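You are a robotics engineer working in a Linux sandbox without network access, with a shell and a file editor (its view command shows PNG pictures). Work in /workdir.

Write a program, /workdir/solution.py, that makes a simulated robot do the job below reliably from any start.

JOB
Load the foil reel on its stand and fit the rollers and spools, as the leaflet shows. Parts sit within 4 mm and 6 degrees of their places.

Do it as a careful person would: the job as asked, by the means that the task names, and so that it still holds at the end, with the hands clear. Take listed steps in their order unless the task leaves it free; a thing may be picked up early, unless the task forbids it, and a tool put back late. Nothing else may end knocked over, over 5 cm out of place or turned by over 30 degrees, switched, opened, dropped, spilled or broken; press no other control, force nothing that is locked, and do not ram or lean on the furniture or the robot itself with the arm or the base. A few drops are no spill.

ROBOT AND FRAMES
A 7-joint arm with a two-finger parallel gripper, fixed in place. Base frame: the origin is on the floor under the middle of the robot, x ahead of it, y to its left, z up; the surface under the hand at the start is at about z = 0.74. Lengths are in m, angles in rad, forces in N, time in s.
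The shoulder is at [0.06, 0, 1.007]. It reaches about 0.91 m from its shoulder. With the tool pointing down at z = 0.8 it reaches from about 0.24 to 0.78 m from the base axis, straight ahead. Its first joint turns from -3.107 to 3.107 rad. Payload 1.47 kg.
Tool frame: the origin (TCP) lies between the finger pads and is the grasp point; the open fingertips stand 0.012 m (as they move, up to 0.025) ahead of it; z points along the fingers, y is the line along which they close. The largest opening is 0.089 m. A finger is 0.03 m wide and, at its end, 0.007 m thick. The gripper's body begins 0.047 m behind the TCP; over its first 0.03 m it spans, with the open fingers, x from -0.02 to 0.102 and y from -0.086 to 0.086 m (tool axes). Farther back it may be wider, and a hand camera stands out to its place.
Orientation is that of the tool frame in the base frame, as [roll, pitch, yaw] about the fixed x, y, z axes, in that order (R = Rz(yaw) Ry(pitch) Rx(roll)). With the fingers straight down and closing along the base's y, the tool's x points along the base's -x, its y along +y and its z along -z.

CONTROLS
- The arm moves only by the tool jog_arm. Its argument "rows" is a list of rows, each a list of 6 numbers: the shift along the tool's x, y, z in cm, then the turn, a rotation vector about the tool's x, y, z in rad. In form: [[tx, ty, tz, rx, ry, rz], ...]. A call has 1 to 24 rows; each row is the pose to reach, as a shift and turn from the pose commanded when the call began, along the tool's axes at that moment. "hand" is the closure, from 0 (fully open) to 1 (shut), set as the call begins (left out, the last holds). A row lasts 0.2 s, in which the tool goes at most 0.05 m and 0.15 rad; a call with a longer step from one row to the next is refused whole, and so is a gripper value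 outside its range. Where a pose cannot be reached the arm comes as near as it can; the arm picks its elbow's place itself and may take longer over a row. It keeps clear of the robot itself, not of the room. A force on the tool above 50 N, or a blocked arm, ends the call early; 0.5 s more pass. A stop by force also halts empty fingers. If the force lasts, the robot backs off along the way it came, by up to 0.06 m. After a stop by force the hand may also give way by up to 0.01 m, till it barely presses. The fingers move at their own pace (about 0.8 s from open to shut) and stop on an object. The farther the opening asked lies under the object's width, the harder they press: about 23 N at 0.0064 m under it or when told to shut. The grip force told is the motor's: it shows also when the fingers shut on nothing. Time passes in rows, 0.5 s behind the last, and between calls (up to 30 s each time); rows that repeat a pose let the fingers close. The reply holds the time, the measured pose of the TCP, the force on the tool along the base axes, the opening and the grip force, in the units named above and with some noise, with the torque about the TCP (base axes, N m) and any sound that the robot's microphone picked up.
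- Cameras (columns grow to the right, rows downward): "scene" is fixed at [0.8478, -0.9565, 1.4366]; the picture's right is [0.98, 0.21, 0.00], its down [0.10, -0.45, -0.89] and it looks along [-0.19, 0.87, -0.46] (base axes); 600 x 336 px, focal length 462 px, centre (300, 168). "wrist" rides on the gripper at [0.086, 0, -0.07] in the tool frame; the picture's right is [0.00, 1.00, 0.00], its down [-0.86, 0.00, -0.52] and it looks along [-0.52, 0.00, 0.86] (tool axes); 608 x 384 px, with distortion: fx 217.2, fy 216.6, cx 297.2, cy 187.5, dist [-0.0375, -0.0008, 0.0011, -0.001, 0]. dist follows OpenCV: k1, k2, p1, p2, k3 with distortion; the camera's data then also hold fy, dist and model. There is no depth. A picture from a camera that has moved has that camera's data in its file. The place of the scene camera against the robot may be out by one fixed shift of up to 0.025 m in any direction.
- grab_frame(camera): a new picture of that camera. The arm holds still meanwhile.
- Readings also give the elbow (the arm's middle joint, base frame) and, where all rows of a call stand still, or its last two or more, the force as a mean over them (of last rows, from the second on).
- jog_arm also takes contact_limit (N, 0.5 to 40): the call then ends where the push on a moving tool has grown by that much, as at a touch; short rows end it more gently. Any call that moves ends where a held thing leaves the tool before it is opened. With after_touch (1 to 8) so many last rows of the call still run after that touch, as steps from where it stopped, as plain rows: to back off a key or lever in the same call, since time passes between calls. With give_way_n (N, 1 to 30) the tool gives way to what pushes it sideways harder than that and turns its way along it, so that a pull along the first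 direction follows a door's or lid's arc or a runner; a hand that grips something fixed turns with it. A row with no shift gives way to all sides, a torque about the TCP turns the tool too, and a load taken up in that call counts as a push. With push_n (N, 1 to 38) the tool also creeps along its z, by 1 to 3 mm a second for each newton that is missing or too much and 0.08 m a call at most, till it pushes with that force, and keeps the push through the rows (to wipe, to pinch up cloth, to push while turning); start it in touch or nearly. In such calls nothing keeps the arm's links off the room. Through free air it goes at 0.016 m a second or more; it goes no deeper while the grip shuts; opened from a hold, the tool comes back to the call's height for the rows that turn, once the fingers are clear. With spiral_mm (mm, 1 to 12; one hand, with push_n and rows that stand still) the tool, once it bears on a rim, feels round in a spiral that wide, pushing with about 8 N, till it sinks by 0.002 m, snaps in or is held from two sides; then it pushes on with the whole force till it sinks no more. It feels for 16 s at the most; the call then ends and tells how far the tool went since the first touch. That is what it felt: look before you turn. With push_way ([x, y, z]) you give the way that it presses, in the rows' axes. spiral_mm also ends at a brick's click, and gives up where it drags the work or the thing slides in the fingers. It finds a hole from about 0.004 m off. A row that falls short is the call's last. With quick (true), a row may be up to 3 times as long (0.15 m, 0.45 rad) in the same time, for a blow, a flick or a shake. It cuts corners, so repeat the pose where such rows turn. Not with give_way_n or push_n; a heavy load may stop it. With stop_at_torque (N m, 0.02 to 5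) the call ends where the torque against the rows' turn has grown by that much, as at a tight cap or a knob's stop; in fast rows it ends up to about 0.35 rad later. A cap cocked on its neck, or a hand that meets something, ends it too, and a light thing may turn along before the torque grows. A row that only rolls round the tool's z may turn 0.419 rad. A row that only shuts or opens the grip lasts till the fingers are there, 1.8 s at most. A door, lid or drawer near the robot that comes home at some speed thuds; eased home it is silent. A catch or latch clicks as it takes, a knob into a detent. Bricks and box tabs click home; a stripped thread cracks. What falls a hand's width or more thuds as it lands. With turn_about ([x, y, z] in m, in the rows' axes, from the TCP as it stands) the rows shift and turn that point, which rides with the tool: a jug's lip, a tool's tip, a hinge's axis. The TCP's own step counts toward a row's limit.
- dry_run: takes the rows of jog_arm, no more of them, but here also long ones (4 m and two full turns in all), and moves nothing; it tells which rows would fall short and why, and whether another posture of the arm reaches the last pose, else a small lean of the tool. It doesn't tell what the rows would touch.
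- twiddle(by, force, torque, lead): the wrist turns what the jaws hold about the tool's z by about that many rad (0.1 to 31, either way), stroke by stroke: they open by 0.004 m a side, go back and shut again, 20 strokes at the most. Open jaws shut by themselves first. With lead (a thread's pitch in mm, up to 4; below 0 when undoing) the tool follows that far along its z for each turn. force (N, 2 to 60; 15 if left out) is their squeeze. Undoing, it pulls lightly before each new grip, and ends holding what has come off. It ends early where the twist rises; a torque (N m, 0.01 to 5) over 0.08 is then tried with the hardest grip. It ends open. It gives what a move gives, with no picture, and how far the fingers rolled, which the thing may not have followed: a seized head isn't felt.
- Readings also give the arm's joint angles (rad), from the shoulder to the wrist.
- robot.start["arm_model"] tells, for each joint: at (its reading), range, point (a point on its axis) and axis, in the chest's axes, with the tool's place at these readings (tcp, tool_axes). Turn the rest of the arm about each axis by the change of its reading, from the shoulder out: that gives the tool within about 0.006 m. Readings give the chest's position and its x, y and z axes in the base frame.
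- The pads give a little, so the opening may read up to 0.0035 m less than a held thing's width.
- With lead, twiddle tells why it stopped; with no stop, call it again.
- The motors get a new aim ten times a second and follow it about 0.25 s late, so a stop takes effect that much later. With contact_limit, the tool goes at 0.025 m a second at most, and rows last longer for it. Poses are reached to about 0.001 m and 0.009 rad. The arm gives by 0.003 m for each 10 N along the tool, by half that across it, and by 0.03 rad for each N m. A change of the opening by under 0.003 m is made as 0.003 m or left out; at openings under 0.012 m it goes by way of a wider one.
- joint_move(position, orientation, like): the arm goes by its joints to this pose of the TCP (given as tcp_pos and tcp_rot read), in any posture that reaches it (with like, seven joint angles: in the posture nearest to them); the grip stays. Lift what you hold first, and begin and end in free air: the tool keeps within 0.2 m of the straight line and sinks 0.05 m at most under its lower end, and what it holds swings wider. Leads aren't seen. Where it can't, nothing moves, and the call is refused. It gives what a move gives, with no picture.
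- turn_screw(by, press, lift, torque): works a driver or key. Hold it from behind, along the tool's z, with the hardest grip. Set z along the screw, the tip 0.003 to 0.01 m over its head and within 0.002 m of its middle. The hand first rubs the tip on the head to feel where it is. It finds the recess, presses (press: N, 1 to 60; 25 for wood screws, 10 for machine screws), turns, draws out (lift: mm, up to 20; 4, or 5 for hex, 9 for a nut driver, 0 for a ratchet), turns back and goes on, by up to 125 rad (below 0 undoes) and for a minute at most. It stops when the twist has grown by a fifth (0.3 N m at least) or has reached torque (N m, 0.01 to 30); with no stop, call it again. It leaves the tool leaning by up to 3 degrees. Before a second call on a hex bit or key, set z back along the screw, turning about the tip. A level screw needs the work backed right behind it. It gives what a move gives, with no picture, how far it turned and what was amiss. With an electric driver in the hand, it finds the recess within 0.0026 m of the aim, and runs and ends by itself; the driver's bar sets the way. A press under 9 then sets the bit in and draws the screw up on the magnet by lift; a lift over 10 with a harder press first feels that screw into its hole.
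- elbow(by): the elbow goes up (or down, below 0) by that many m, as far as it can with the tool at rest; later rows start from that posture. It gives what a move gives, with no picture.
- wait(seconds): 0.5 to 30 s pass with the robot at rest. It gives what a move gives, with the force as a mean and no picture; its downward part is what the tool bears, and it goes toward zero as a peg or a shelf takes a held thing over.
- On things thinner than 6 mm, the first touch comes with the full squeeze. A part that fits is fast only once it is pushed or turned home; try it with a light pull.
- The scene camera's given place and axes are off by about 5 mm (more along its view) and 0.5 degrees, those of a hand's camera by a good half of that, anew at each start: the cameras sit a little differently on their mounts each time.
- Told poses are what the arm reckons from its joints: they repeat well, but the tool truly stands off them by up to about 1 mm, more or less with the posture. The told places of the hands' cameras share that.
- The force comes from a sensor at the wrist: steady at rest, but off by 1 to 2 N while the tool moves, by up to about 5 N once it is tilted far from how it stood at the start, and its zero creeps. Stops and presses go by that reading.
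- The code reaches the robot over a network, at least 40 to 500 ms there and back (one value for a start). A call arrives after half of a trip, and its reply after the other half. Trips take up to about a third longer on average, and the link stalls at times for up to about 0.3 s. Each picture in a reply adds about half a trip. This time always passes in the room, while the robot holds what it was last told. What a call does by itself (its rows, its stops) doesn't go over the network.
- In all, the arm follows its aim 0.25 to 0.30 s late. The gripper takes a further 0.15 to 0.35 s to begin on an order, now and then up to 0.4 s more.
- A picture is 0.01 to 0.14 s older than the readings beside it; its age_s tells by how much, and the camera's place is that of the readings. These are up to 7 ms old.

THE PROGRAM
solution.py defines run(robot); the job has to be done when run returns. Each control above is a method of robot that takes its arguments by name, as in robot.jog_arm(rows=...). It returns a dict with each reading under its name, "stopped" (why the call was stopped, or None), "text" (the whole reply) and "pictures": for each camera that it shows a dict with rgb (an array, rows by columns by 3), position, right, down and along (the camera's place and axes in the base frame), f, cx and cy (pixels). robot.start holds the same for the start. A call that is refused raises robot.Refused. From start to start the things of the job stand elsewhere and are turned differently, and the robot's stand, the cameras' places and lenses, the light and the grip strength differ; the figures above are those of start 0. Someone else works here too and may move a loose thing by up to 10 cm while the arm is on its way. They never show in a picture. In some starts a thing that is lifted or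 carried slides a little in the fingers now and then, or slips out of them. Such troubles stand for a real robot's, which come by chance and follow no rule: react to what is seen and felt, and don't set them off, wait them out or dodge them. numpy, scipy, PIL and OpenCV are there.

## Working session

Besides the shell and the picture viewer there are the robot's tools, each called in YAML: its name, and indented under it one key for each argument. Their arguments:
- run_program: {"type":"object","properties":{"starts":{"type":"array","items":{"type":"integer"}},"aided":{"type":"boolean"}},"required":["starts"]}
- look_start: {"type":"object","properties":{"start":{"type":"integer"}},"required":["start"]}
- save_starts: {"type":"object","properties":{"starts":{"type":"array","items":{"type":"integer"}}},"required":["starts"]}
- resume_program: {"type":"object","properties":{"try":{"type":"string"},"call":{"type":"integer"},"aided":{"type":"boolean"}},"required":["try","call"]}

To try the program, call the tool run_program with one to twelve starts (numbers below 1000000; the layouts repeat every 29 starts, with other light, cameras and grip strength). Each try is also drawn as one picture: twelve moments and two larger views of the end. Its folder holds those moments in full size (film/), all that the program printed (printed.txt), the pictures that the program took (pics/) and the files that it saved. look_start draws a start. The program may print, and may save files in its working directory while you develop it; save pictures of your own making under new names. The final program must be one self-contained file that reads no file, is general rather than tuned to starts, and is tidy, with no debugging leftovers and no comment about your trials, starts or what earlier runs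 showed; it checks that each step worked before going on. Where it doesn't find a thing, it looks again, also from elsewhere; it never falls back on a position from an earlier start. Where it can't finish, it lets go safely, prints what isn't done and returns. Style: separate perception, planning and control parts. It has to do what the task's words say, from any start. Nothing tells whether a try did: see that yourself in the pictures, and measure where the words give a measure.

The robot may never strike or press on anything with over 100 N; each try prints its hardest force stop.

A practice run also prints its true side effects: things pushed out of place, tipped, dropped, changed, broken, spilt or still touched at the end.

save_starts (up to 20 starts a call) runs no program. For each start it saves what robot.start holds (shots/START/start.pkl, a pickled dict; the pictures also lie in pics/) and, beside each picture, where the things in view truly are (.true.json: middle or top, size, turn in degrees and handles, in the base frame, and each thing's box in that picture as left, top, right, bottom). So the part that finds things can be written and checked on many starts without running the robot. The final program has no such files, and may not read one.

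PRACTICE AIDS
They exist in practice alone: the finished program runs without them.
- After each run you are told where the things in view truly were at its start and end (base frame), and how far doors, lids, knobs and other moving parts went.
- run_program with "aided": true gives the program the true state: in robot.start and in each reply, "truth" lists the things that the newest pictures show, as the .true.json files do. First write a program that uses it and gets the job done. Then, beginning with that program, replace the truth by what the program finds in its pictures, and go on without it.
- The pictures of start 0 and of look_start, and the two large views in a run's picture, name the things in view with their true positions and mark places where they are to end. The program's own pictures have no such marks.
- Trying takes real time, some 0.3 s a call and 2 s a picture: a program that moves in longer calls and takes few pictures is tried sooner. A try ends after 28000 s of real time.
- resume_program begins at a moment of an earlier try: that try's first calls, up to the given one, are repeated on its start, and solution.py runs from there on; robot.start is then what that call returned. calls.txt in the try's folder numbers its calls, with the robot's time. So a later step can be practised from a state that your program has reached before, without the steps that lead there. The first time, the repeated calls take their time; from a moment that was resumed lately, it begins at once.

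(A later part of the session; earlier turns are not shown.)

```bash
cd /workdir; sed -n 1,300p src/c_perception.py
```

```text
# =============================================================================
# Perception
# =============================================================================

GAMMA = 1.7
BOARD_TINT = np.array([0.07, -0.25, 4.85])

# Tints are (log red/green, log blue/green, log green) less those of the board: (usual value, spread).
TINTS = {"board": ((0, 0, 0), (0.08, 0.08, 0.6)), "stand": ((-0.44, 0.29, -0.5), (0.13, 0.13, 0.9)),
         CORK: ((0.33, -0.42, -0.5), (0.08, 0.16, 0.7)), CONE: ((0.95, 0.0, -0.8), (0.25, 0.3, 1.2)),
         REEL: ((0.24, -0.62, -0.75), (0.045, 0.08, 0.6)), COLLAR: ((0.2, -1.15, -0.5), (0.15, 0.35, 1.0)),
         PIN: ((0.14, -1.1, -0.1), (0.12, 0.35, 0.5)), ROLLER: ((-0.09, 0.2, -1.1), (0.13, 0.12, 0.45)),
         SPOOL: ((-0.04, 0.12, 0.2), (0.07, 0.05, 0.35))}
SHEEN = {REEL: np.array([0.1, -0.27, 0])}  # how far the tint of a glossy face deepens or pales with the angle of view


def misfit(tints, name):
    """How far the tints lie from the named one, as a sum of squares in units of its spreads."""
    usual, spread = TINTS[name]
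    off = (tints - usual) / spread
    if name in SHEEN:
        sheen = SHEEN[name] / spread
        off = off - np.clip(off @ sheen / (sheen @ sheen), -1, 1)[..., None] * sheen
    return np.sum(off ** 2, -1)


class View:
    """A picture with its camera; for the wrist camera also the hand that shows in it."""

    def __init__(self, picture, tool=None, opening=MAX_OPENING):
        rgb = picture["rgb"].astype(np.float32)
        self.light = cv2.GaussianBlur((rgb / 255) ** GAMMA, (0, 0), 0.6)
        self.tint = np.log(cv2.GaussianBlur(rgb, (0, 0), 0.8) + 2) @ np.float32([[1, 0, 0], [-1, -1, 1], [0, 1, 0]])
        self.size = np.array(rgb.shape[1::-1])
        left, _, right = np.linalg.svd(np.column_stack([picture["right"], picture["down"], picture["along"]]))
        self.told = pose(left @ right, 1000 * np.array(picture["position"]))
        self.focal = np.array([picture["f"], picture.get("fy", picture["f"])])
        self.centre = np.array([picture["cx"], picture["cy"]]) - 0.5
        self.lens = np.array(picture.get("dist", np.zeros(5)), float)
        self.told_tool = tool
        self.hand = [] if tool is None else finger_solids(opening) + [HOUSING]
        self.camera, self.tool, self.board = self.told, tool, np.eye(4)

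    def place(self, board, mount):
        """Takes the board to stand at this pose, and the camera to sit off its told place by mount."""
        self.board = board
        self.camera = invert(board) @ self.told @ mount
        self.tool = None if self.told_tool is None else invert(board) @ self.told_tool

    @property
    def eye(self):
        return self.camera[:3, 3]

    def project(self, points):
        local = (points - self.eye) @ self.camera[:3, :3]
        x, y = (local[..., k] / np.maximum(local[..., 2], 0.5) for k in (0, 1))
        k1, k2, p1, p2, k3 = self.lens
        r2 = np.minimum(x * x + y * y, 6)
        gain = 1 + r2 * (k1 + r2 * (k2 + r2 * k3))
        xy = np.clip(x * y, -3, 3)
        bent = np.stack([x * gain + 2 * p1 * xy + p2 * (r2 + 2 * np.minimum(x * x, 6)),
                         y * gain + 2 * p2 * xy + p1 * (r2 + 2 * np.minimum(y * y, 6))], -1)
        return np.clip(bent * self.focal + self.centre, -3000, 3000)

    def inside(self, pixels, margin=4):
        return np.all((pixels > margin) & (pixels < self.size - 1 - margin), -1)

    def ground(self, pixels, height):
        """Where the pixels' rays meet the level plane at that height."""
        flat = cv2.undistortPoints(((np.reshape(pixels, (-1, 1, 2)) - self.centre) / self.focal), np.eye(3), self.lens)
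        rays = np.column_stack([flat[:, 0], np.ones(len(flat))]) @ self.camera[:3, :3].T
        return self.eye + rays * (height - self.eye[2]) / np.minimum(rays[:, 2:], -1e-3)

    def shows(self, points, hiders, hand_margin=1.5):
        """Which of the points lie in the picture with neither a hider nor the hand in front."""
        clear = self.inside(self.project(points))
        if not clear.any():
            return clear
        middle = points[clear].mean(0)
        span, way = np.linalg.norm(points[clear] - middle, axis=1).max(), middle - self.eye
        for solid in hiders:
            nearest = self.eye + way * np.clip((solid.middle - self.eye) @ way / (way @ way), 0, 1)
            if np.linalg.norm(solid.middle - nearest) < solid.reach + span:
                clear[clear] = ~solid.hides(self.eye, points[clear])
        for solid in self.hand:
            back = invert(self.tool)
            clear[clear] = ~solid.hides(apply(back, self.eye), apply(back, points[clear]), -hand_margin)
        return clear

    def outline(self, solids, hiders, hand_margin=1.5):
        """Points and tangents on the visible edges of the solids, a few pixels apart."""
        pieces = [solid.edges(self.eye, max(np.linalg.norm(solid.middle - self.eye) / 90, solid.reach / 40))
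                  for solid in solids]
        points, tangents = (np.vstack(column) for column in zip(*pieces))
        clear = np.abs(np.sum(tangents * unit(points - self.eye), 1)) < 0.97
        clear[clear] = self.shows(points[clear], hiders, hand_margin)
        return points[clear], tangents[clear]

    def scan(self, points, tangents, reach):
        """For each edge point: how far its image moves across the edge per mm of shift,
        and how steeply the picture changes at every half pixel across the edge, out to the reach."""
        pixels = self.project(points)
        slopes = np.stack([self.project(points + 0.01 * axis) - pixels for axis in np.eye(3)], -1) / 0.01
        along = unit(np.einsum("nij,nj->ni", slopes, tangents))
        across = along[:, ::-1] * [1, -1]
        lines = (pixels[:, None] + np.arange(-reach - 1, reach + 1.01, 0.5)[:, None] * across[:, None]).astype(np.float32)
        profile = sum(cv2.remap(self.light, lines + side * along[:, None].astype(np.float32), None, cv2.INTER_CUBIC,
                                borderMode=cv2.BORDER_REPLICATE) for side in (-1, 0, 1)) / 3
        level = np.maximum(profile.mean(1, keepdims=True), 1e-3)
        rise = np.linalg.norm((profile[:, 2:] - profile[:, :-2]) * 255 / GAMMA * level ** (1 / GAMMA - 1), axis=2)
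        return np.einsum("ni,nij->nj", across, slopes), rise

    def match(self, points, tangents, reach):
        """For each edge point: its slopes, by how many pixels the picture's edge lies off it, and how distinct that is."""
        if not len(points):
            return np.zeros((0, 3)), np.zeros(0), np.zeros(0)
        slopes, rise = self.scan(points, tangents, reach)
        steps = np.arange(-reach, reach + 0.01, 0.5)
        peaks = (rise[:, 1:-1] > rise[:, :-2]) & (rise[:, 1:-1] >= rise[:, 2:])
        appeal = peaks * np.minimum(rise[:, 1:-1], 25) * np.exp(-(steps / reach) ** 2)
        row, best = np.arange(len(points)), appeal.argmax(1)
        before, top, after = (rise[row, best + k] for k in range(3))
        offsets = steps[best] + np.clip(0.25 * (before - after) / np.minimum(before - 2 * top + after, -1e-6), -1, 1)
        return slopes, offsets, np.clip((top - 2) / 8, 0, 1) * (appeal.max(1) > 0) * self.inside(self.project(points), 2)

    def best_shift(self, points, tangents, shifts, reach):
        """Of the shifts, the one that puts most of the edge points on edges in the picture."""
        if not len(points):
            return np.zeros(3)
        slopes, rise = self.scan(points, tangents, reach)
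        ridge = np.clip(rise - ndimage.uniform_filter1d(rise, 13, axis=1), 0, 6)
        cells = np.clip(np.round(2 * (shifts @ slopes.T + reach) + 1), 0, rise.shape[1] - 1).astype(int)
        return shifts[ridge[np.arange(len(points)), cells].sum(1).argmax()]

    def agreement(self, points, tangents, slack=0.7):
        """The share of the edge points that the picture bears out."""
        _, offsets, distinct = self.match(points, tangents, max(2, round(2 * slack)))
        return float(np.sum(distinct * np.exp(-0.5 * (offsets / slack) ** 2)) / (len(points) + 3))

    def cover(self, solids, at=None, margin=0, window=np.s_[0:, 0:], whole=False):
        """The pixels of the window that the solids cover; whole takes in the hollows of their outlines too."""
        mask = np.zeros(self.tint[window].shape[:2], np.uint8)
        for solid in solids:
            for hull in [np.vstack(solid.hulls)] if whole else solid.hulls:
                hull = hull if at is None else apply(at, hull)
                if np.all((hull - self.eye) @ self.camera[:3, 2] > 1):
                    corners = np.round(8 * (self.project(hull) - [window[1].start, window[0].start]))
                    cv2.fillConvexPoly(mask, cv2.convexHull(corners.astype(np.int32)), 1, shift=3)
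        return cv2.dilate(mask, np.ones((2 * margin + 1,) * 2, np.uint8)) > 0

    def likeness(self, name, white=BOARD_TINT):
        """How much each pixel has the named tint, from 0 to 1."""
        return np.exp(-0.5 * misfit(self.tint - white, name)).astype(np.float32)


def twist_rows(points, slopes, pivot):
    """How the edges' images move when the points shift and turn along the pivot frame's axes."""
    return np.hstack([slopes @ pivot[:3, :3], np.cross(points - pivot[:3, 3], slopes) @ pivot[:3, :3]])


def robust_step(rows, offsets, weights, spreads, so_far, reach):
    """The step that best explains the offsets, with outliers played down and the total held to its spreads."""
    step, firmness = np.zeros(len(spreads)), 1 / np.square(spreads)
    for _ in range(5):
        trust = weights / (1 + ((offsets - rows @ step) / max(0.45, reach / 4)) ** 2) ** 2
        step = np.linalg.solve(rows.T @ (trust[:, None] * rows) + np.diag(firmness),
                               rows.T @ (trust * offsets) - firmness * so_far)
    return step


def spreads_of(shifts, degrees):
    return np.maximum(np.r_[np.broadcast_to(shifts, 3), rad(np.broadcast_to(degrees, 3))], 1e-6)


def fit_part(views, shape, guess, pivot, spreads, hiders, reaches=(5, 3, 2, 1.5), hand_margin=1.5):
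    """The pose near the guess at which the edges of shape(pose) fit the views, and how well they then agree."""
    def outlines(at):
        solid = shape(at)
        return [view.outline([solid], hiders + [solid], hand_margin) for view in views]

    moved, at = np.zeros(6), guess
    for reach in reaches:
        seen = outlines(at)
        matches = [view.match(*edges, reach) for view, edges in zip(views, seen)]
        slopes, offsets, distinct = (np.concatenate(column) for column in zip(*matches))
        rows = twist_rows(np.vstack([points for points, _ in seen]), slopes, pivot @ shift(moved[:3]))
        moved += robust_step(rows, offsets, distinct, spreads, moved, reach)
        at = pivot @ nudge(moved) @ invert(pivot) @ guess
    seen = outlines(at)
    counts = [len(points) + 1e-3 for points, _ in seen]
    return at, float(np.average([view.agreement(*edges) for view, edges in zip(views, seen)], weights=counts))


def wide_reaches(kind):
    """How many pixels off to seek edges, round by round, from a rough guess."""
    return (12, 9, 6, 4, 3, 2, 1.5) if kind.body.reach > 50 else (6, 4, 3, 2, 1.5)


def level_pivot(at):
    """A frame in the middle of a resting part with z up and x along the part."""
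    return frame(at[:3, 3], Z, at[:3, 2])


def support_height(kind, at):
    """The height of the flat top under the lowest points of a part."""
    points = apply(at, kind.cloud)
    foot = points[points[:, 2] < points[:, 2].min() + 0.7].mean(0) * [1, 1, 0]
    return PLATE_Z if STAND[0].distance(foot + Z) < 0 else 0.0 if BOARD.distance(foot - Z) < 0 else TABLE_Z


def at_rest(kind, at):
    """The nearest pose in which a part would lie still on the flat top under it."""
    axis = at[:3, 2] * (-1 if kind.reversible and at[2, 2] < 0 else 1)
    tilt, height = min(kind.rests, key=lambda rest: abs(rad(rest[0]) - angle_between(axis, Z)))
    rest = shift(*at[:2, 3], height) @ turn(np.arctan2(axis[1], axis[0]) * Z) @ turn(rad(tilt) * Y)
    return shift(support_height(kind, rest) * Z) @ rest


def board_template():
    """Points that tell the board's pose by their tints: (tint, points, weight)."""
    def grid(xs, ys, z):
        return np.array([(x, y, z) for x in xs for y in ys], float)

    rim = [grid((-150, 112), range(-100, 130, 30), 0), grid(range(-120, 90, 30), (-128, 150), 0)]
    cones = [apply(part.cradle, grid((-20, 0, 20), (-20, 0, 20), 0)) for part in job_parts() if part.kind is CONE]
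    edges = [grid(range(-420, 440, 60), (-y, y), z) for y, z in ((160, 0), (195, TABLE_Z))]
    return [("stand", np.vstack([grid(range(-120, 90, 25), range(-100, 130, 25), PLATE_Z),
                                 grid([-122], (60, 80, 100), 70), grid([-122], (65, 95), 105)]), 2.0),
            ("stand", np.vstack(rim), -1.0), (CONE, np.vstack(cones), 0.7),
            (ROLLER, grid(range(-370, -280, 20), (-54, -119), 11), 0.3),
            ("board", edges[0], 0.7), ("board", edges[1], -0.7)]


def guess_boards(view):
    """Likely poses of the board in the base frame, from the tints in one view: (score, pose), best first."""
    view.place(np.eye(4), np.eye(4))
    template = board_template()
    free = ~view.cover(view.hand, view.tool, 2)
    maps = {name: cv2.GaussianBlur(np.sqrt(view.likeness(name)) * free, (0, 0), 1.5) for name, _, _ in template}

    def best_of(places, middle, shifts, turns):
        poses = np.array([shift(middle + (dx, dy, 0)) @ turn(rad(yaw) * Z) @ places
                          for dx in shifts for dy in shifts for yaw in turns])
        scores = 0
        for name, points, weight in template:
            pixels = view.project(points @ poses[:, :3, :3].transpose(0, 2, 1) + poses[:, None, :3, 3])
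            u, v = np.moveaxis(np.clip(np.round(pixels), 0, view.size - 1).astype(int), -1, 0)
            scores = scores + weight * np.mean((maps[name][v, u] - 0.3) * view.inside(pixels, 0) * free[v, u], 1)
        return scores.max(), poses[scores.argmax()]

    count, _, stats, centres = cv2.connectedComponentsWithStats((maps["stand"] > 0.55).astype(np.uint8))
    guesses = []
    for blob in sorted(range(1, count), key=lambda k: -stats[k, cv2.CC_STAT_AREA])[:3]:
        middle = view.ground(centres[blob], BOARD_LEVEL + 30)[0] - 30 * Z
        score, board = best_of(np.eye(4), middle, range(-75, 76, 25), range(0, 360, 8))
        for size in (8, 3):
            score, board = best_of(pose(board[:3, :3]), board[:3, 3], size * np.arange(-3, 4), size / 5 * np.arange(-3, 4))
        guesses.append((score, board))
    return sorted(guesses, key=lambda guess: -guess[0])


class Scene:
    """What is known of the board, the camera's mount and the parts, and how views add to it."""

    SURE, PLAIN = 0.42, 0.7  # the agreement from which a fit is believed, and from which no other is sought

    def __init__(self):
        self.board, self.mount = np.eye(4), np.eye(4)
        self.white = BOARD_TINT
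        self.parts = job_parts()
        self.refuted = []  # spots where a close look did not show what was expected

    def solids(self, without=None):
        known = [part.solid() for part in self.parts if part.pose is not None and part is not without]
        return STAND + HOLDERS + CRADLES + known

    def align(self, views, board_spreads, mount_spreads, stages, held=(), astray=0):
        """Fits the stand's edges in the views: by the board's pose, the mount and an error of each view.

        Each stage gives the reach of the search for edges in pixels, and the spread of a view's error in mm;
        astray is how many mm the stand may at first show off its place.
        """
        moved = np.zeros((len(views) + 2, 6))
        board, mount = self.board, self.mount

        def outline(k):
            self.board, self.mount = board @ nudge(moved[0]), mount @ nudge(moved[1])
            camera = views[k].told @ self.mount
            views[k].place(camera @ nudge(-moved[k + 2]) @ invert(camera) @ self.board, self.mount)
            hiders = self.solids() + [kind.solid(views[k].tool @ hold) for kind, hold in held]
            return views[k].outline(STAND + HOLDERS + [BOARD_RIM], hiders)

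        for k, view in enumerate(views if astray else ()):
            shifts = astray * np.array(list(itertools.product(*[np.linspace(-1, 1, count) for count in (29, 29, 5)])))
            edges, axes = outline(k), view.camera[:3, :3]
            moved[k + 2, :3] = -view.best_shift(*edges, shifts * [1, 1, 0.6] @ axes.T, 2 * astray) @ axes
        for reach, slack in stages:
            blocks = []
```

```bash
cd /workdir; sed -n 300,600p src/c_perception.py
```

```text
            blocks = []
            for k, view in enumerate(views):
                points, tangents = outline(k)
                slopes, offsets, distinct = view.match(points, tangents, reach)
                rows = np.zeros((len(points),) + moved.shape)
                rows[:, 0] = twist_rows(points, slopes, np.eye(4))
                rows[:, 1] = rows[:, k + 2] = -twist_rows(points, slopes, view.camera)
                doubt = np.where(points[:, 2] < -1, 0.2, 1)  # the board's rim is bevelled
                blocks.append((rows.reshape(len(points), moved.size), offsets, distinct * doubt))
            rows, offsets, weights = (np.concatenate(column) for column in zip(*blocks))
            spreads = np.concatenate([board_spreads, mount_spreads] + [spreads_of(slack, 0.1 + slack / 30)] * len(views))
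            moved += robust_step(rows, offsets, weights, spreads, moved.ravel(), reach).reshape(-1, 6)
        return [view.agreement(*outline(k)) for k, view in enumerate(views)]

    def find_board(self, view):
        """Finds the board in a view from above; tells whether the stand's edges bear it out."""
        stages = [(reach, 0) for reach in (9, 7, 5, 4, 3, 2, 2)]
        for _, self.board in guess_boards(view):
            if self.align([view], spreads_of(20, (0.3, 0.3, 3)), spreads_of(0, 0), stages)[0] > 0.5:
                return True
        return False

    def calibrate(self, views):
        """Finds the camera's mount, the board's pose and the board's tint; tells whether the views agree on them."""
        stages = [(4, 4), (4, 3), (3, 2), (3, 1), (2, 0.5), (2, 0.5), (1.5, 0.5)]
        for astray in (20, 10, 10, 14):
            agreements = self.align(views, spreads_of(10, (0.15, 0.15, 2)), spreads_of(4, 0.5), stages, astray=astray)
            if astray < 20 and min(agreements) > 0.6:
                break
        spots = np.array([(x, y, 0.1) for x in range(-420, 421, 20) for y in range(-160, 161, 20)])
        pixels = [np.round(view.project(spots[view.shows(spots, self.solids(), 6)])).astype(int) for view in views]
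        self.white = np.median(np.vstack([view.tint[p[:, 1], p[:, 0]] for view, p in zip(views, pixels)]), 0)
        return np.mean(agreements) > 0.5

    def register(self, view, held=()):
        """Settles where a new view was taken from, as far as the stand shows in it."""
        self.align([view], spreads_of(0, 0), spreads_of(0, 0), [(3, 0.5), (2, 0.5), (1.5, 0.5)], held)
        return view

    def in_sight(self, part, at, view):
        """The share of the part's edges, of those that it does not hide itself, that the view would show."""
        solid = part.kind.solid(at)
        points, _ = solid.edges(view.eye, 3)
        return view.shows(points[~solid.hides(view.eye, points)], self.solids(part)).mean()

    def tinted(self, part, at, views):
        """How much of the part's tint the views show where they should; a half where they cannot tell."""
        points, hiders = apply(at, part.kind.skin), self.solids(part) + [part.kind.solid(at)]
        matches = []
        for view in views:
            pixels = np.unique(np.round(view.project(points[view.shows(points, hiders)])).astype(int), axis=0)
            matches.extend(misfit(view.tint[pixels[:, 1], pixels[:, 0]] - self.white, part.kind) < 5)
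        doubt = 60 if part.kind is REEL else 2
        return (np.sum(matches) + doubt / 2) / (len(matches) + doubt)

    def fit(self, part, guess, views, spreads, reaches=(5, 3, 2, 1.5)):
        """The pose near the guess that fits the views best, and how well they agree with it."""
        def fit_from(start):
            return fit_part(views, part.kind.image, start, level_pivot(start), spreads, self.solids(part) + [BOARD], reaches)

        at, agreement = fit_from(guess)
        if part.kind is PIN and agreement < self.PLAIN and self.tinted(part, at, views) > 0.3:
            head = shift(apply(at, PIN.tinted.middle))  # either edge of its thin shank may be taken for the other
            others = [fit_from(head @ turn(rad(degrees) * Z) @ invert(head) @ guess) for degrees in (-6, 6)]
            at, agreement = max(others + [(at, agreement)], key=lambda fit: fit[1])
        return at, agreement + (0.1 * self.tinted(part, at, views) if part.kind is PIN else 0)

    def check(self, part, guess, views, spreads, least=SURE):
        """The part's pose near the guess if the views bear it out, else None."""
        views = [view for view in views if self.in_sight(part, guess, view) > 0.3]
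        if views:
            at, agreement = self.fit(part, guess, views, spreads)
            plain = self.PLAIN - (0.2 if part.seated else 0.08)  # its neighbours on the stand hide much of its tint
            if agreement > plain or (agreement > least and self.tinted(part, at, views) > 0.15):
                return at
        return None

    def close_check(self, part, view, others):
        """The part's pose if the close view shows it about where it is thought to be, refined by the other views."""
        at = self.check(part, part.pose, [view], spreads_of((4, 4, 0.4), (0.5, 2, 6)))
        if at is None:
            if part.kind is not PIN or self.tinted(part, part.pose, [view]) < 0.3:
                self.refuted.append(part.pose[:3, 3])
            return None
        both = self.check(part, at, others + [view], spreads_of((2, 2, 0.6), 2)) if others else None
        return at if both is None else both

    def on_its_way(self, part, views):
        """The part's pose if the views show it anywhere on the run to its seat, else None."""
        found, most = None, self.PLAIN - 0.12
        for before in np.arange(0, part.run - 10, 5):
            guess = shift(-before * part.way) @ part.seat
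            seen = [view for view in views if self.in_sight(part, guess, view) > 0.3]
            if seen and self.tinted(part, guess, seen) > 0.25:
                at, agreement = self.fit(part, guess, seen, spreads_of(3, 4), wide_reaches(part.kind))
                if agreement > most:
                    found, most = at, agreement
        return found

    def blobs(self, part, view):
        """Patches of the part's tint that no known thing accounts for, those of the likeliest size first."""
        mask = view.likeness(part.kind, self.white) > 0.2
        known = [solid for solid in self.solids(part) if solid.corners[:, 2].max() > PLATE_Z]
        if part.kind is REEL:  # it is tall enough to stand in front of most things, and only brass and cork look like it
            known = [other.solid() for other in self.parts if other.kind in (CORK, COLLAR) and other.pose is not None]
        mask &= ~view.cover(view.hand, view.tool, 3) & ~view.cover(known, margin=1)
        mask = cv2.morphologyEx(mask.astype(np.uint8), cv2.MORPH_OPEN, np.ones((2, 2), np.uint8))
        mask = cv2.morphologyEx(mask, cv2.MORPH_CLOSE, np.ones((5, 5), np.uint8))
        count, labels, stats, centres = cv2.connectedComponentsWithStats(mask)
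        found = []
        for k in range(1, count):
            spot = view.ground(centres[k], part.kind.radius)[0]
            usual = (1.4 * part.kind.tinted.reach * view.focal[0] / np.linalg.norm(spot - view.eye)) ** 2
            size = stats[k, cv2.CC_STAT_AREA] / usual
            if 0.07 < size < 6 and np.all(np.abs(spot[:2] - SEARCH_MIDDLE) < SEARCH_HALF):
                found.append((abs(np.log(size)), labels == k))
        return [blob for _, blob in sorted(found, key=lambda entry: entry[0])[:4]]

    def guesses(self, part, view, blob):
        """The likeliest ways in which the part could lie to make that patch: flat on a top, then propped up."""
        kind, found = part.kind, []
        rows, columns = np.nonzero(blob)
        hull = cv2.fillConvexPoly(blob.astype(np.uint8), cv2.convexHull(np.column_stack([columns, rows])), 1) > 0
        margin = int(np.sqrt(len(rows))) + 5
        window = np.s_[max(rows.min() - margin, 0):rows.max() + margin, max(columns.min() - margin, 0):columns.max() + margin]
        middle = view.ground([columns.mean(), rows.mean()], kind.radius)[0]
        hiders = [solid for solid in self.solids(part) if solid.corners[:, 2].max() > kind.radius
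                  and np.linalg.norm(solid.middle - view.eye) < np.linalg.norm(middle - view.eye)]
        hidden = ~blob & (view.cover(view.hand, view.tool, 3) | view.cover(hiders, margin=1))
        open_to_view = ~hidden[window]
        patch = hull[window] & open_to_view
        centre = np.argwhere(patch).mean(0)[::-1] + [window[1].start, window[0].start]
        for at, resting in kind.attitudes:
            at, aim = at.copy(), centre
            height, offset = -apply(at, kind.cloud)[:, 2].min(), at[:3, :3] @ kind.tinted.middle
            floor = support_height(kind, shift(view.ground(aim, height + offset[2])[0] - offset) @ at)
            for _ in range(2):
                at[:3, 3] = view.ground(aim, floor + height + offset[2])[0] - offset
                cover = view.cover([kind.tinted], at, window=window, whole=True) & open_to_view
                if cover.any():
                    aim = aim + centre - np.argwhere(cover).mean(0)[::-1] - [window[1].start, window[0].start]
            solid = kind.image(at)
            points, tangents = solid.edges(view.eye, max(1.5, kind.radius / 8))
            u, v = np.clip(view.project(points), 0, view.size - 1).astype(int).T
            clear = ~solid.hides(view.eye, points) & ~hidden[v, u]
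            found.append((np.count_nonzero(cover & patch) / np.count_nonzero(cover | patch)
                          + view.agreement(points[clear], tangents[clear], 1.5), resting, at))
        found.sort(key=lambda guess: -guess[0])
        return [at for _, resting, at in found if resting][:4] + [at for _, resting, at in found if not resting][:3]

    def gaps(self, part, at):
        """How far the part stands off each thing round it, or (below zero) cuts into it, nearest first."""
        points = apply(at, part.kind.cloud)
        near = [solid for solid in self.solids(part) + [BOARD, TABLE]
                if np.linalg.norm(solid.middle - at[:3, 3]) < solid.reach + part.kind.body.reach + 30]
        gaps = [np.min(solid.distance(points)) for solid in near]
        return sorted(max(gap, 0) if solid in CRADLES else gap for solid, gap in zip(near, gaps)) + [np.inf]

    def settle(self, part, at, views):
        """The better of two fits near a pose, lying still on a flat top or propped between two things, and its merit."""
        at, agreement = self.fit(part, at, views, spreads_of(4, 10), wide_reaches(part.kind))
        nearest, second = self.gaps(part, at)[:2]
        fits = [(at, agreement - min(0.05 + 0.03 * max(abs(nearest) - 2, 0) + 0.02 * max(second - 3, 0), 0.25))]
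        rest = at_rest(part.kind, at)
        if abs(rest[2, 3] - at[2, 3]) < 9 and abs(rest[:3, 2] @ at[:3, 2]) > np.cos(rad(20)):
            sight = at[:3, 3] - views[0].eye
            rest[:2, 3] += sight[:2] * (rest[2, 3] - at[2, 3]) / min(sight[2], -30)
            rest, agreement = self.fit(part, rest, views, spreads_of((4, 4, 0), (0, 0, 6)))
            fits.append((rest, agreement - 0.05 * max(abs(self.gaps(part, rest)[0]) - 1.5, 0)))
        return max(fits, key=lambda fit: fit[1])

    def measure(self, part, views):
        """The part's pose near where it is thought to be, if the views bear it out; it takes two to tell its height."""
        views = [view for view in views if self.in_sight(part, part.pose, view) > 0.3]
        at = self.settle(part, part.pose, views)[0] if len(views) > 1 and not part.engaged else part.pose
        return self.check(part, at, views, spreads_of((4, 4, 0.3), (0.5, 1, 6)))

    def search(self, part, views):
        """The part's pose, wherever it shows in the views; None if it does not."""
        best, most = None, self.SURE + (0.18 if part.kind is REEL else 0.05)  # crinkled foil shows edges everywhere
        hiders, reaches = self.solids(part) + [BOARD], wide_reaches(part.kind)
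        for view in views:
            for blob in self.blobs(part, view):
                for guess in self.guesses(part, view, blob):
                    ray = frame(guess[:3, 3], guess[:3, 3] - view.eye)
                    at, agreement = fit_part([view], part.kind.image, guess, ray, spreads_of((8, 8, 3), 10), hiders, reaches)
                    if agreement < self.SURE - 0.15:
                        continue
                    seen = [other for other in views if other is view or self.in_sight(part, at, other) > 0.4]
                    at, merit = self.settle(part, at, seen)
                    merit += 0.03 * len(seen) - 0.15 * sum(np.linalg.norm(at[:3, 3] - spot) < 15 for spot in self.refuted)
                    if merit > most and self.tinted(part, at, [view]) > (0.45 if part.kind is REEL else 0.3):
                        best, most = at, merit
                    if most > self.PLAIN + 0.08 * (part.kind is PIN):
                        return best
            if most > self.PLAIN:
                break
        return best

    def update(self, views, but=None):
        """Notes which loose parts the views miss in their places, and seeks the missing ones."""
        for part in self.parts:
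            if part is but or part.pose is None or part.seated:
                continue
            good = [view for view in views if self.in_sight(part, part.pose, view) > 0.7
                    and np.linalg.norm(view.eye - part.pose[:3, 3]) < 200 + 3 * part.kind.body.reach]
            if good and self.check(part, part.pose, good, spreads_of(3, 3), 0.3) is None:
                part.lose(part.pose)
        self.seek_missing(views)

    def seek_missing(self, views):
        for part in self.parts:
            if part.pose is None and part.lost_at is not None and np.linalg.norm((part.lost_at - part.seat[:3, 3])[:2]) < part.run + 20:
                part.pose = self.on_its_way(part, views)
            if part.pose is None:
                part.pose = self.search(part, views)

    def fit_held(self, part, hold, view):
        """The part's pose in the hand, near the supposed one; None if the view does not bear it out.

        One view tells little about a small part's distance, so that is kept as supposed unless the part has plainly slid.
        """
        guess, closing, reel, hiders = view.tool @ hold, view.tool[:3, 1], part.kind is REEL, self.solids(part)
        along = np.clip(apply(invert(hold), [0, 0, 10])[2], -part.kind.half_length, part.kind.half_length)
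        grip = apply(view.tool, [0, 0, 15]) if reel else apply(guess, along * Z)
        across = np.cross(closing, guess[:3, 3] - view.eye)
        pivot = frame(grip, np.cross(across, closing), across)

        def fit(depth, slide=(0, 0, 0), lean=(0, 0, 0), wider=()):
            start = pivot @ shift(slide) @ turn(rad(lean)) @ invert(pivot) @ guess
            spreads = spreads_of((3, 1, depth), 4) if reel else spreads_of((3, 0.4, depth), (1, 4, 1))
            at, agreement = fit_part([view], part.kind.solid, start, pivot, spreads, hiders, wider + (6, 4, 3, 2, 1.5), 0)
            merit = agreement - 0.003 * np.linalg.norm(slide)
            if part.kind is SPOOL:  # its rings are easily taken for one another, but then fewer of them are accounted for
                solid = part.kind.solid(at)
                merit *= len(view.outline([solid], hiders + [solid], 0)[0])
            return merit, at, agreement

        def best_of(slides, leans, depth=3, wider=()):
            fits = [fit(depth, slide, lean, wider) for slide, lean in itertools.product(slides, leans)]
            return max(fits, key=lambda fit: fit[0])[1:]

        if reel:
            at, agreement = best_of([0 * X], itertools.product((-3, 0, 3), (-3, 0, 3), (0,)))
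            if agreement < self.SURE + 0.15:
                at, agreement = best_of([0 * X, 6 * Z], itertools.product((-8, -3, 3, 8), range(-12, 13, 4), (-6, 0, 6)))
            note("fit_held", loose=agreement)
            return invert(view.tool) @ at if agreement > self.SURE + 0.05 else None
        leans = np.outer(range(-8, 9, 4) if part.kind is SPOOL else [0], Y)
        (kept, firm), (at, agreement) = (best_of([0 * X], leans, depth) for depth in (0.1, 3))
        axis, wider = guess[:3, 2] @ pivot[:3, :3], {CONE: (20, 14, 9), CORK: (10,)}.get(part.kind, ())
        for length, width, enough in ((12, 6, 0.54), (6 * min(part.kind.half_length // 6 + 2, 6), 12, 0.62)):
            if agreement > enough:
                break
            slides = [along * axis + across * np.cross(axis, Y)
                      for along in np.arange(-length, length + 1, 6) for across in range(-width, width + 1, 6)]
            at, agreement = best_of(slides, np.outer(range(-24, 25, 12), Y), wider=wider)
        slide = np.abs(apply(invert(pivot) @ at @ invert(guess), grip))
        note("fit_held", firm=firm, loose=agreement, slide=apply(invert(pivot) @ at @ invert(guess), grip))
        if slide[0] < 2.5 and slide[2] < 4.5 and firm > max(self.SURE - 0.1, agreement - 0.15):
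            return invert(view.tool) @ kept
        return invert(view.tool) @ at if agreement > self.SURE else None
```

```bash
cd /workdir; sed -n 1,330p src/d_planning.py
```

```text
# =============================================================================
# Planning
# =============================================================================

class Kinematics:
    """The arm's joints, from the robot's own description; poses are in the base frame."""

    LOW = np.array([-2.9, -1.0, -0.1, 0.45, -2.9, -1.2, -2.93])
    HIGH = np.array([2.9, 1.9, 0.1, 3.06, 2.9, 2.85, 2.93])
    MOVING = [0, 1, 3, 4, 5, 6]  # the third joint stays at zero, which keeps the elbow up

    def __init__(self, start):
        model = start["arm_model"]
        chest = pose(np.array(start["chest axes"], float).T, 1000 * np.array(start["chest position"]))
        self.at = np.array(model["at"])
        self.points = apply(chest, 1000 * np.array(model["point"]))
        self.axes = unit(np.array(model["axis"]) @ chest[:3, :3].T)
        self.tool = tool_pose(start)
        self.shoulder = self.points[1]
        self.camera = invert(self.tool) @ View(start["pictures"]["wrist"]).told

    def forward(self, joints):
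        """Tool poses, and a point on and the direction of each joint's axis, for rows of joint angles."""
        T = np.tile(np.eye(4), (len(joints), 1, 1))
        points, axes = [], []
        for point, axis, angle in zip(self.points, self.axes, (joints - self.at).T):
            points.append(T[:, :3, :3] @ point + T[:, :3, 3])
            axes.append(T[:, :3, :3] @ axis)
            cross = np.cross(np.eye(3), axis)
            R = np.eye(3) + np.sin(angle)[:, None, None] * cross + (1 - np.cos(angle))[:, None, None] * (cross @ cross)
            T[:, :3, 3] += np.einsum("nij,nj->ni", T[:, :3, :3], point - R @ point)
            T[:, :3, :3] = T[:, :3, :3] @ R
        return T @ self.tool, np.stack(points, 1), np.stack(axes, 1)

    def track(self, goals, seeds, rounds=16):
        """The joint angles near the seeds that reach the goals, and what each posture costs."""
        joints = np.array(seeds, float)
        joints[:, 2] = 0
        reached = np.zeros(len(joints), bool)
        for _ in range(rounds):
            todo = np.flatnonzero(~reached)
            if not len(todo):
                break
            T, points, axes = self.forward(joints[todo])
            twist = Rotation.from_matrix(goals[todo, :3, :3] @ T[:, :3, :3].transpose(0, 2, 1)).as_rotvec()
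            error = np.hstack([(goals[todo, :3, 3] - T[:, :3, 3]) / 300, twist])
            J = np.concatenate([np.cross(axes, T[:, None, :3, 3] - points) / 300, axes], 2)[:, self.MOVING]
            step = (J @ np.linalg.solve(J.transpose(0, 2, 1) @ J + 2e-4 * np.eye(6), error[..., None]))[..., 0]
            step *= 0.6 / np.maximum(np.abs(step).max(1, keepdims=True), 0.6)
            joints[np.ix_(todo, self.MOVING)] += step
            joints[:, 3] = np.maximum(joints[:, 3], self.LOW[3] - 0.03)
            reached[todo] = np.abs(error).max(1) < 1e-3
        margins = np.minimum(joints - self.LOW, self.HIGH - joints)[:, self.MOVING]
        straightness = np.maximum(0.55 - np.abs(joints[:, 5]), 0)  # a straight wrist cannot turn every way
        cost = (6 * np.sum(np.maximum(0.35 - margins, 0) ** 2, 1) + 8 * straightness ** 2
                + 0.05 * joints[:, 4] ** 2 + 0.2 * (joints[:, 5] < 0))
        return joints, np.where(reached & (margins.min(1) > 0), cost, np.inf)

    def solve_with_wrist(self, goals, bend):
        wrist = goals[:, :3, 3] - 230 * goals[:, :3, 2] - self.shoulder
        heading = np.arctan2(wrist[:, 1], wrist[:, 0])
        outward = np.column_stack([np.cos(heading), np.sin(heading), 0 * heading])
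        pointing = goals[:, :3, 2]
        ahead, aside = np.sum(pointing * outward, 1), np.cross(outward, pointing)[:, 2]
        elbow = np.interp(np.linalg.norm(wrist, axis=1), [250, 450, 600, 700], [2.7, 2.0, 1.3, 0.8])
        dip = np.interp(elbow, [0.8, 2.7], [0.3, 1.2])
        seeds = np.column_stack([
            heading, dip + np.pi / 2 - elbow, 0 * heading, elbow,
            np.arctan2(bend * aside, bend * (-np.cos(dip) * pointing[:, 2] - np.sin(dip) * ahead)),
            bend * np.arccos(np.clip(np.cos(dip) * ahead - np.sin(dip) * pointing[:, 2], -0.9, 0.95)), 0 * heading])
        turned = self.forward(seeds)[0][:, :3, :3].transpose(0, 2, 1) @ goals[:, :3, :3]
        seeds[:, 6] = np.arctan2(turned[:, 1, 0] - turned[:, 0, 1], turned[:, 0, 0] + turned[:, 1, 1])
        joints, _ = self.track(goals, seeds)
        joints[:, [4, 6]] = (joints[:, [4, 6]] + np.pi) % (2 * np.pi) - np.pi
        return self.track(goals, joints, 1)

    def solve(self, goals):
        """An easy posture for each goal, and its cost (infinite where there is none)."""
        goals = np.array(goals)
        joints, cost = self.solve_with_wrist(goals, 1)
        poor = np.flatnonzero((cost > 0.5) & (joints[:, 5] < 1.3) & (joints[:, 3] > self.LOW[3]))
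        if len(poor):
            other, price = self.solve_with_wrist(goals[poor], -1)
            better = price < cost[poor]
            joints[poor[better]], cost[poor[better]] = other[better], price[better]
        return joints, cost

    def links(self, joints):
        """Centres and radii of balls that cover the wrist and the forearm."""
        T, points, axes = self.forward(joints)
        balls = [(T[:, :3, 3] - back * T[:, :3, 2], 50) for back in (175, 215, 255)]
        balls += [(points[:, 4] - back * axes[:, 4], 55) for back in (70, 150, 230, 310)]
        balls += [(points[:, 4], 72), (points[:, 3], 75)]
        return np.stack([centre for centre, _ in balls], 1), np.array([radius for _, radius in balls])


class Room:
    """How far the points of the work space are from the nearest of some solids, kept on a grid."""

    CORNER, STEP, SHAPE = np.array([-600.0, -270.0, -22.0]), 2.5, np.array([500, 264, 128])
    RANGE, GRAIN = 25.0, 0.2

    def __init__(self, solids, base=None):
        self.grid = np.full(self.SHAPE, self.RANGE / self.GRAIN, np.int8) if base is None else base.grid.copy()
        self.bulky = [solid for solid in solids if solid.reach > 18] + ([] if base is None else base.bulky)
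        self.slack = 0.0
        for solid in solids:
            low, high = (np.clip(np.ceil((corner - self.CORNER) / self.STEP), 0, self.SHAPE).astype(int)
                         for corner in (solid.corners.min(0) - self.RANGE, solid.corners.max(0) + self.RANGE))
            for x in range(low[0], high[0], 16):
                cells = np.s_[x:min(x + 16, high[0]), low[1]:high[1], low[2]:high[2]]
                distance = solid.distance(self.CORNER + self.STEP * np.moveaxis(np.mgrid[cells], 0, -1))
                self.grid[cells] = np.minimum(self.grid[cells], np.round(np.maximum(distance, -9) / self.GRAIN))

    def eased(self, slack):
        """The same room with every gap taken to be wider, for moves that may graze things."""
        room = copy.copy(self)
        room.slack = slack
        return room

    def gaps(self, cloud, poses):
        """The least distance of the cloud from the solids, at each of the poses."""
        poses = np.array(poses)
        turns = (poses[:, :3, :3] / self.STEP).astype(np.float32)
        cells = turns @ cloud.T.astype(np.float32) + ((poses[:, :3, 3] - self.CORNER) / self.STEP)[..., None].astype(np.float32)
        cells = np.clip(cells, 0, (self.SHAPE - 1).astype(np.float32)[:, None])
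        index = (cells + 0.5).astype(np.int32)
        distance = self.grid[index[:, 0], index[:, 1], index[:, 2]].astype(np.float32)
        least = distance.min(1, keepdims=True)
        close = (distance < least + 2 / self.GRAIN) & (np.abs(least * self.GRAIN - 4) < 6)
        distance[close] = ndimage.map_coordinates(self.grid, cells.transpose(1, 0, 2)[:, close], np.float32, order=1)
        return distance.min(1) * self.GRAIN + self.slack

    def ball_gap(self, centres, radii):
        return min((solid.distance(centres) - radii).min() for solid in self.bulky)


class Grasp:
    """A way to hold a part: its pose in the tool frame and the opening at which the pads touch it.

    top is the way in the tool frame that had best point up, for a part heavy enough to swing round between the pads.
    In a makeshift grasp the part may turn as the pads close, so it only serves to move the part to a better place.
    """

    def __init__(self, hold, width, cost=0.0, top=(0, 0, 0), makeshift=False):
        self.hold, self.width, self.cost, self.top, self.makeshift = hold, width, cost, top, makeshift


def on_pad(points, tip, margin):
    """The share of the points (tool x and z) that lie on the pad by at least the margin."""
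    return np.mean((np.abs(points[:, 0]) < PAD_HALF - margin) & (points[:, 2] < tip - margin)
                   & (points[:, 2] > tip - PAD_LENGTH + margin))


def round_grasps(kind):
    """Grasps across a round stretch, with the tool leaning along the part's axis by various angles."""
    grasps = []
    for (low, high, radius), lean in itertools.product(kind.sections, range(-180, 180, 15)):
        tip, turned = tip_ahead(2 * radius), turn(rad(lean) * Y)
        stretch = np.linspace(max(low, (low + high) / 2 - 18), min(high, (low + high) / 2 + 18), 13)
        for across, deep in itertools.product((-13, -11, -7, 0, 7, 11, 13), (2.5, 4, 6.5, 10, 15, 21)):
            hold = shift(across, 0, tip - deep) @ turned @ shift(0, 0, -(low + high) / 2)
            line = apply(hold, stretch[:, None] * Z)
            shares = [on_pad(line, tip, margin) for margin in (0, 2, 4, 6)]
            if shares[0] < 0.65:
                continue
            ends = on_pad(line[[0, -1]], tip, 1) if kind is SPOOL else 1  # only its flanges touch the pads
            lever = abs(apply(hold, kind.balance * Z)[0])
            cost = 3 * (1 - np.mean(shares)) + 1.5 * (1 - ends) + 0.01 * lever + 0.3 * abs(np.sin(2 * rad(lean)))
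            grasps.append(Grasp(hold, 2 * radius, cost + 0.005 * abs(deep - 12)))
    return grasps


def wall_grasps(kind):
    """Grasps of the reel by its wall, with one corner of a pad in the core and the tool askew so as to pass the shaft.

    The pads are tilted till that corner bears on the core too, and so the reel cannot droop.
    """
    grasps = []
    for (skew, deep, cost), camera, inner in itertools.product(
            ((40, 19, 0.2), (45, 19, 0), (50, 18, 1)), (-1, 1), (-1, 1)):
        a = rad(skew)
        half_chord = deep / np.sin(2 * a)
        corner = deep * np.tan(a) - half_chord
        level = np.sqrt(kind.bore ** 2 - half_chord ** 2)
        tilt = np.arcsin((np.sqrt(kind.bore ** 2 - corner ** 2) - level) / deep)
        width = (kind.radius - level) * np.cos(tilt)
        pointing = np.array([np.sin(a) * camera, 0, -np.cos(a)])
        tip = np.array([camera * (corner + PAD_HALF * np.cos(a)), width / 2, PAD_HALF * np.sin(a) - deep])
        hold = invert(shift(0, level, kind.half_length) @ turn(tilt * X)
                      @ frame(tip - tip_ahead(width) * pointing, pointing, -camera * inner * np.cross(Y, pointing)))
        grasps.append(Grasp(hold, width, cost, hold[:3, 1]))
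    return grasps


@functools.lru_cache(maxsize=None)
def grasps_of(kind):
    """The usual grasps of a kind, in which no more of the hand than the pads comes near it, best first."""
    grasps = wall_grasps(kind) if kind is REEL else round_grasps(kind)
    gaps = [kind.solid(grasp.hold).distance(hand_cloud(grasp.width + 6)).min() for grasp in grasps]
    for grasp, gap in zip(grasps, gaps):
        grasp.cost += 0.4 * max(2.5 - gap, 0)
    return sorted((grasp for grasp, gap in zip(grasps, gaps) if gap > 1.4), key=lambda grasp: grasp.cost)


def pinch(points):
    """How the pads meet a thing, from its points as seen from the fingertips: (middle, width, cost); None if they would lose it.

    The thing should not taper off towards the pads' edges, and the pads should touch it across from each other.
    """
    inset = np.minimum(PAD_HALF - np.abs(points[:, 0]), PAD_LENGTH / 2 - np.abs(points[:, 2] + PAD_LENGTH / 2))
    if inset.max() < 3:
        return None
    between_pads = points[inset > 0]
    low, high = between_pads[:, 1].min(), between_pads[:, 1].max()
    tapers = [(high - low - np.ptp(points[inset > margin, 1])) / (2 * margin) if inset.max() > margin else 1
              for margin in (1.5, 3, 4.5, 6)]
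    touches = [between_pads[np.abs(between_pads[:, 1] - side) < 0.15][:, ::2] for side in (low, high)]
    skew = np.linalg.norm(touches[0][:, None] - touches[1], axis=-1).min() / max(high - low, 1)
    if np.mean(tapers[:2]) > 0.8 or skew > 0.5 or not 4 < high - low < MAX_OPENING - 12:
        return None
    return (low + high) / 2, high - low, 1 + 4 * np.mean(np.minimum(tapers, 1)) + 4 * skew + 0.02 * (high - low)


class Move:
    """A tool pose with its posture; where a part is taken or left, also the opening to come with and the part's path."""

    def __init__(self, tool, joints, cost=0.0):
        self.tool, self.joints, self.cost = tool, joints, cost
        self.gape = self.carry = None


class Load:
    """What travels with the tool: points on it, how low it may swing, and the grasp if a part is held."""

    def __init__(self, cloud, floor, grasp=None):
        self.cloud, self.floor = cloud, floor
        self.top = np.array(grasp.top if grasp else (0, 0, 0), float)
        self.dread = 4.0 if grasp else 0.0  # the cost of each mm of height, from which a part might fall


class HoleHunt:
    """Where a hole may be, across the way into it, given the spots at which the part has met its rim."""

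    def __init__(self, centre, way, sight):
        axes = frame([0, 0, 0], way, sight)[:3, :2]  # a view places a thing worst along its line of sight
        steps = np.array(list(itertools.product(np.arange(-4, 4.1, 0.25), np.arange(-2.5, 2.6, 0.25))))
        self.spots = centre + steps @ axes.T
        self.odds = (1 + np.sum((steps / [1.3, 0.7]) ** 2, 1) / 3) ** -2.5

    def after_miss(self, spot):
        """The likeliest spot, now that this one has failed."""
        self.odds *= 1 - 0.92 * np.exp(-(np.linalg.norm(self.spots - spot, axis=1) / 0.85) ** 4)
        return self.spots[self.odds.argmax()]


class Planner:
    """Chooses grasps, postures and paths, in the board frame, from what the scene holds."""

    STAND_OFF, LIFT, FREE = 42.0, 25.0, 18.0
    BENT = 0.25  # the wrist's angle from which the tool's pose tells its joints apart
    EASY = 5.0  # the cost up to which a plan has room for the usual errors
    UP = [shift(LIFT * Z)]
    TAKING, LEAVING = (16, 11, 7, 4), (9, 6, 4)  # by how much the jaws may be wider than the part

    def __init__(self, kinematics, scene):
        self.kinematics, self.scene = kinematics, scene
        self.fixtures = Room([s for s in STAND + HOLDERS if s.reach > 3] + CRADLES + KEEP_OUT + [BOARD, TABLE])
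        self.last_room = [], self.fixtures
        self.shunned = []  # tool poses at which a part could not be taken or left

    def shun(self, move):
        self.shunned.append(move.tool)

    def room(self, without=None):
        """The fixtures with all the parts whose places are known, but one."""
        parts = [part for part in self.scene.parts if part.pose is not None and part is not without]
        state = [(part.kind, part.pose.tobytes()) for part in parts]
        if state != self.last_room[0]:
            self.last_room = state, Room([part.solid() for part in parts], self.fixtures)
        return self.last_room[1]

    def in_base(self, poses):
        return self.scene.board @ np.array(poses)

    def arm_gap(self, room, joints):
        centres, radii = self.kinematics.links(np.array(joints))
        from_column = np.linalg.norm((centres[:, :3] - self.kinematics.shoulder)[..., :2], axis=-1).min() - 150
        return min(room.ball_gap(apply(invert(self.scene.board), centres), radii), from_column)

    def follow(self, poses, joints):
        """The postures along the poses, starting from joints; None where the arm cannot follow."""
        path, cost = self.kinematics.track(self.in_base(poses), np.tile(joints, (len(poses), 1)))
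        return path if np.isfinite(cost).all() and np.abs(np.diff(path, axis=0)).max() < 0.3 else None

    def near(self, move, corner):
        """The move that lies off another by corner."""
        tool = corner @ move.tool
        return Move(tool, self.kinematics.track(self.in_base([tool]), [move.joints])[0][0])

    @staticmethod
    def path(tool, corners):
        """Tool poses along straight legs, through the corners given as moves away from tool."""
        poses = [tool]
        for corner in corners:
            start, end = poses[-1], corner @ tool
            count = int(np.linalg.norm((end - start)[:3, 3]) / 8) + 1
            poses += [between(start, end, (k + 1) / count) for k in range(count)]
        return poses

    # ----- taking and leaving parts

    @staticmethod
    def both_ways(at, reversible):
        return [at, at @ turn(np.pi * X)] if reversible else [at]

    @staticmethod
    def spins(poses):
        """The poses turned all round their z axes, one of each with its x axis as far up as it goes."""
        return np.array([at @ turn(roll * Z) for at in poses for roll in
                         np.arctan2(at[2, 1], at[2, 0]) * (abs(at[2, 2]) < 0.95) + rad(np.arange(0, 360, 10))])

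    @staticmethod
    def squeeze_cost(gap):
        return np.where(gap > 0.8, 0.05 * np.maximum(6 - gap, 0) ** 2, np.inf)

    def options(self, grasps, spins, room):
        """For each grasp, the tool poses on the spins that are free and in reach, cheapest first."""
```

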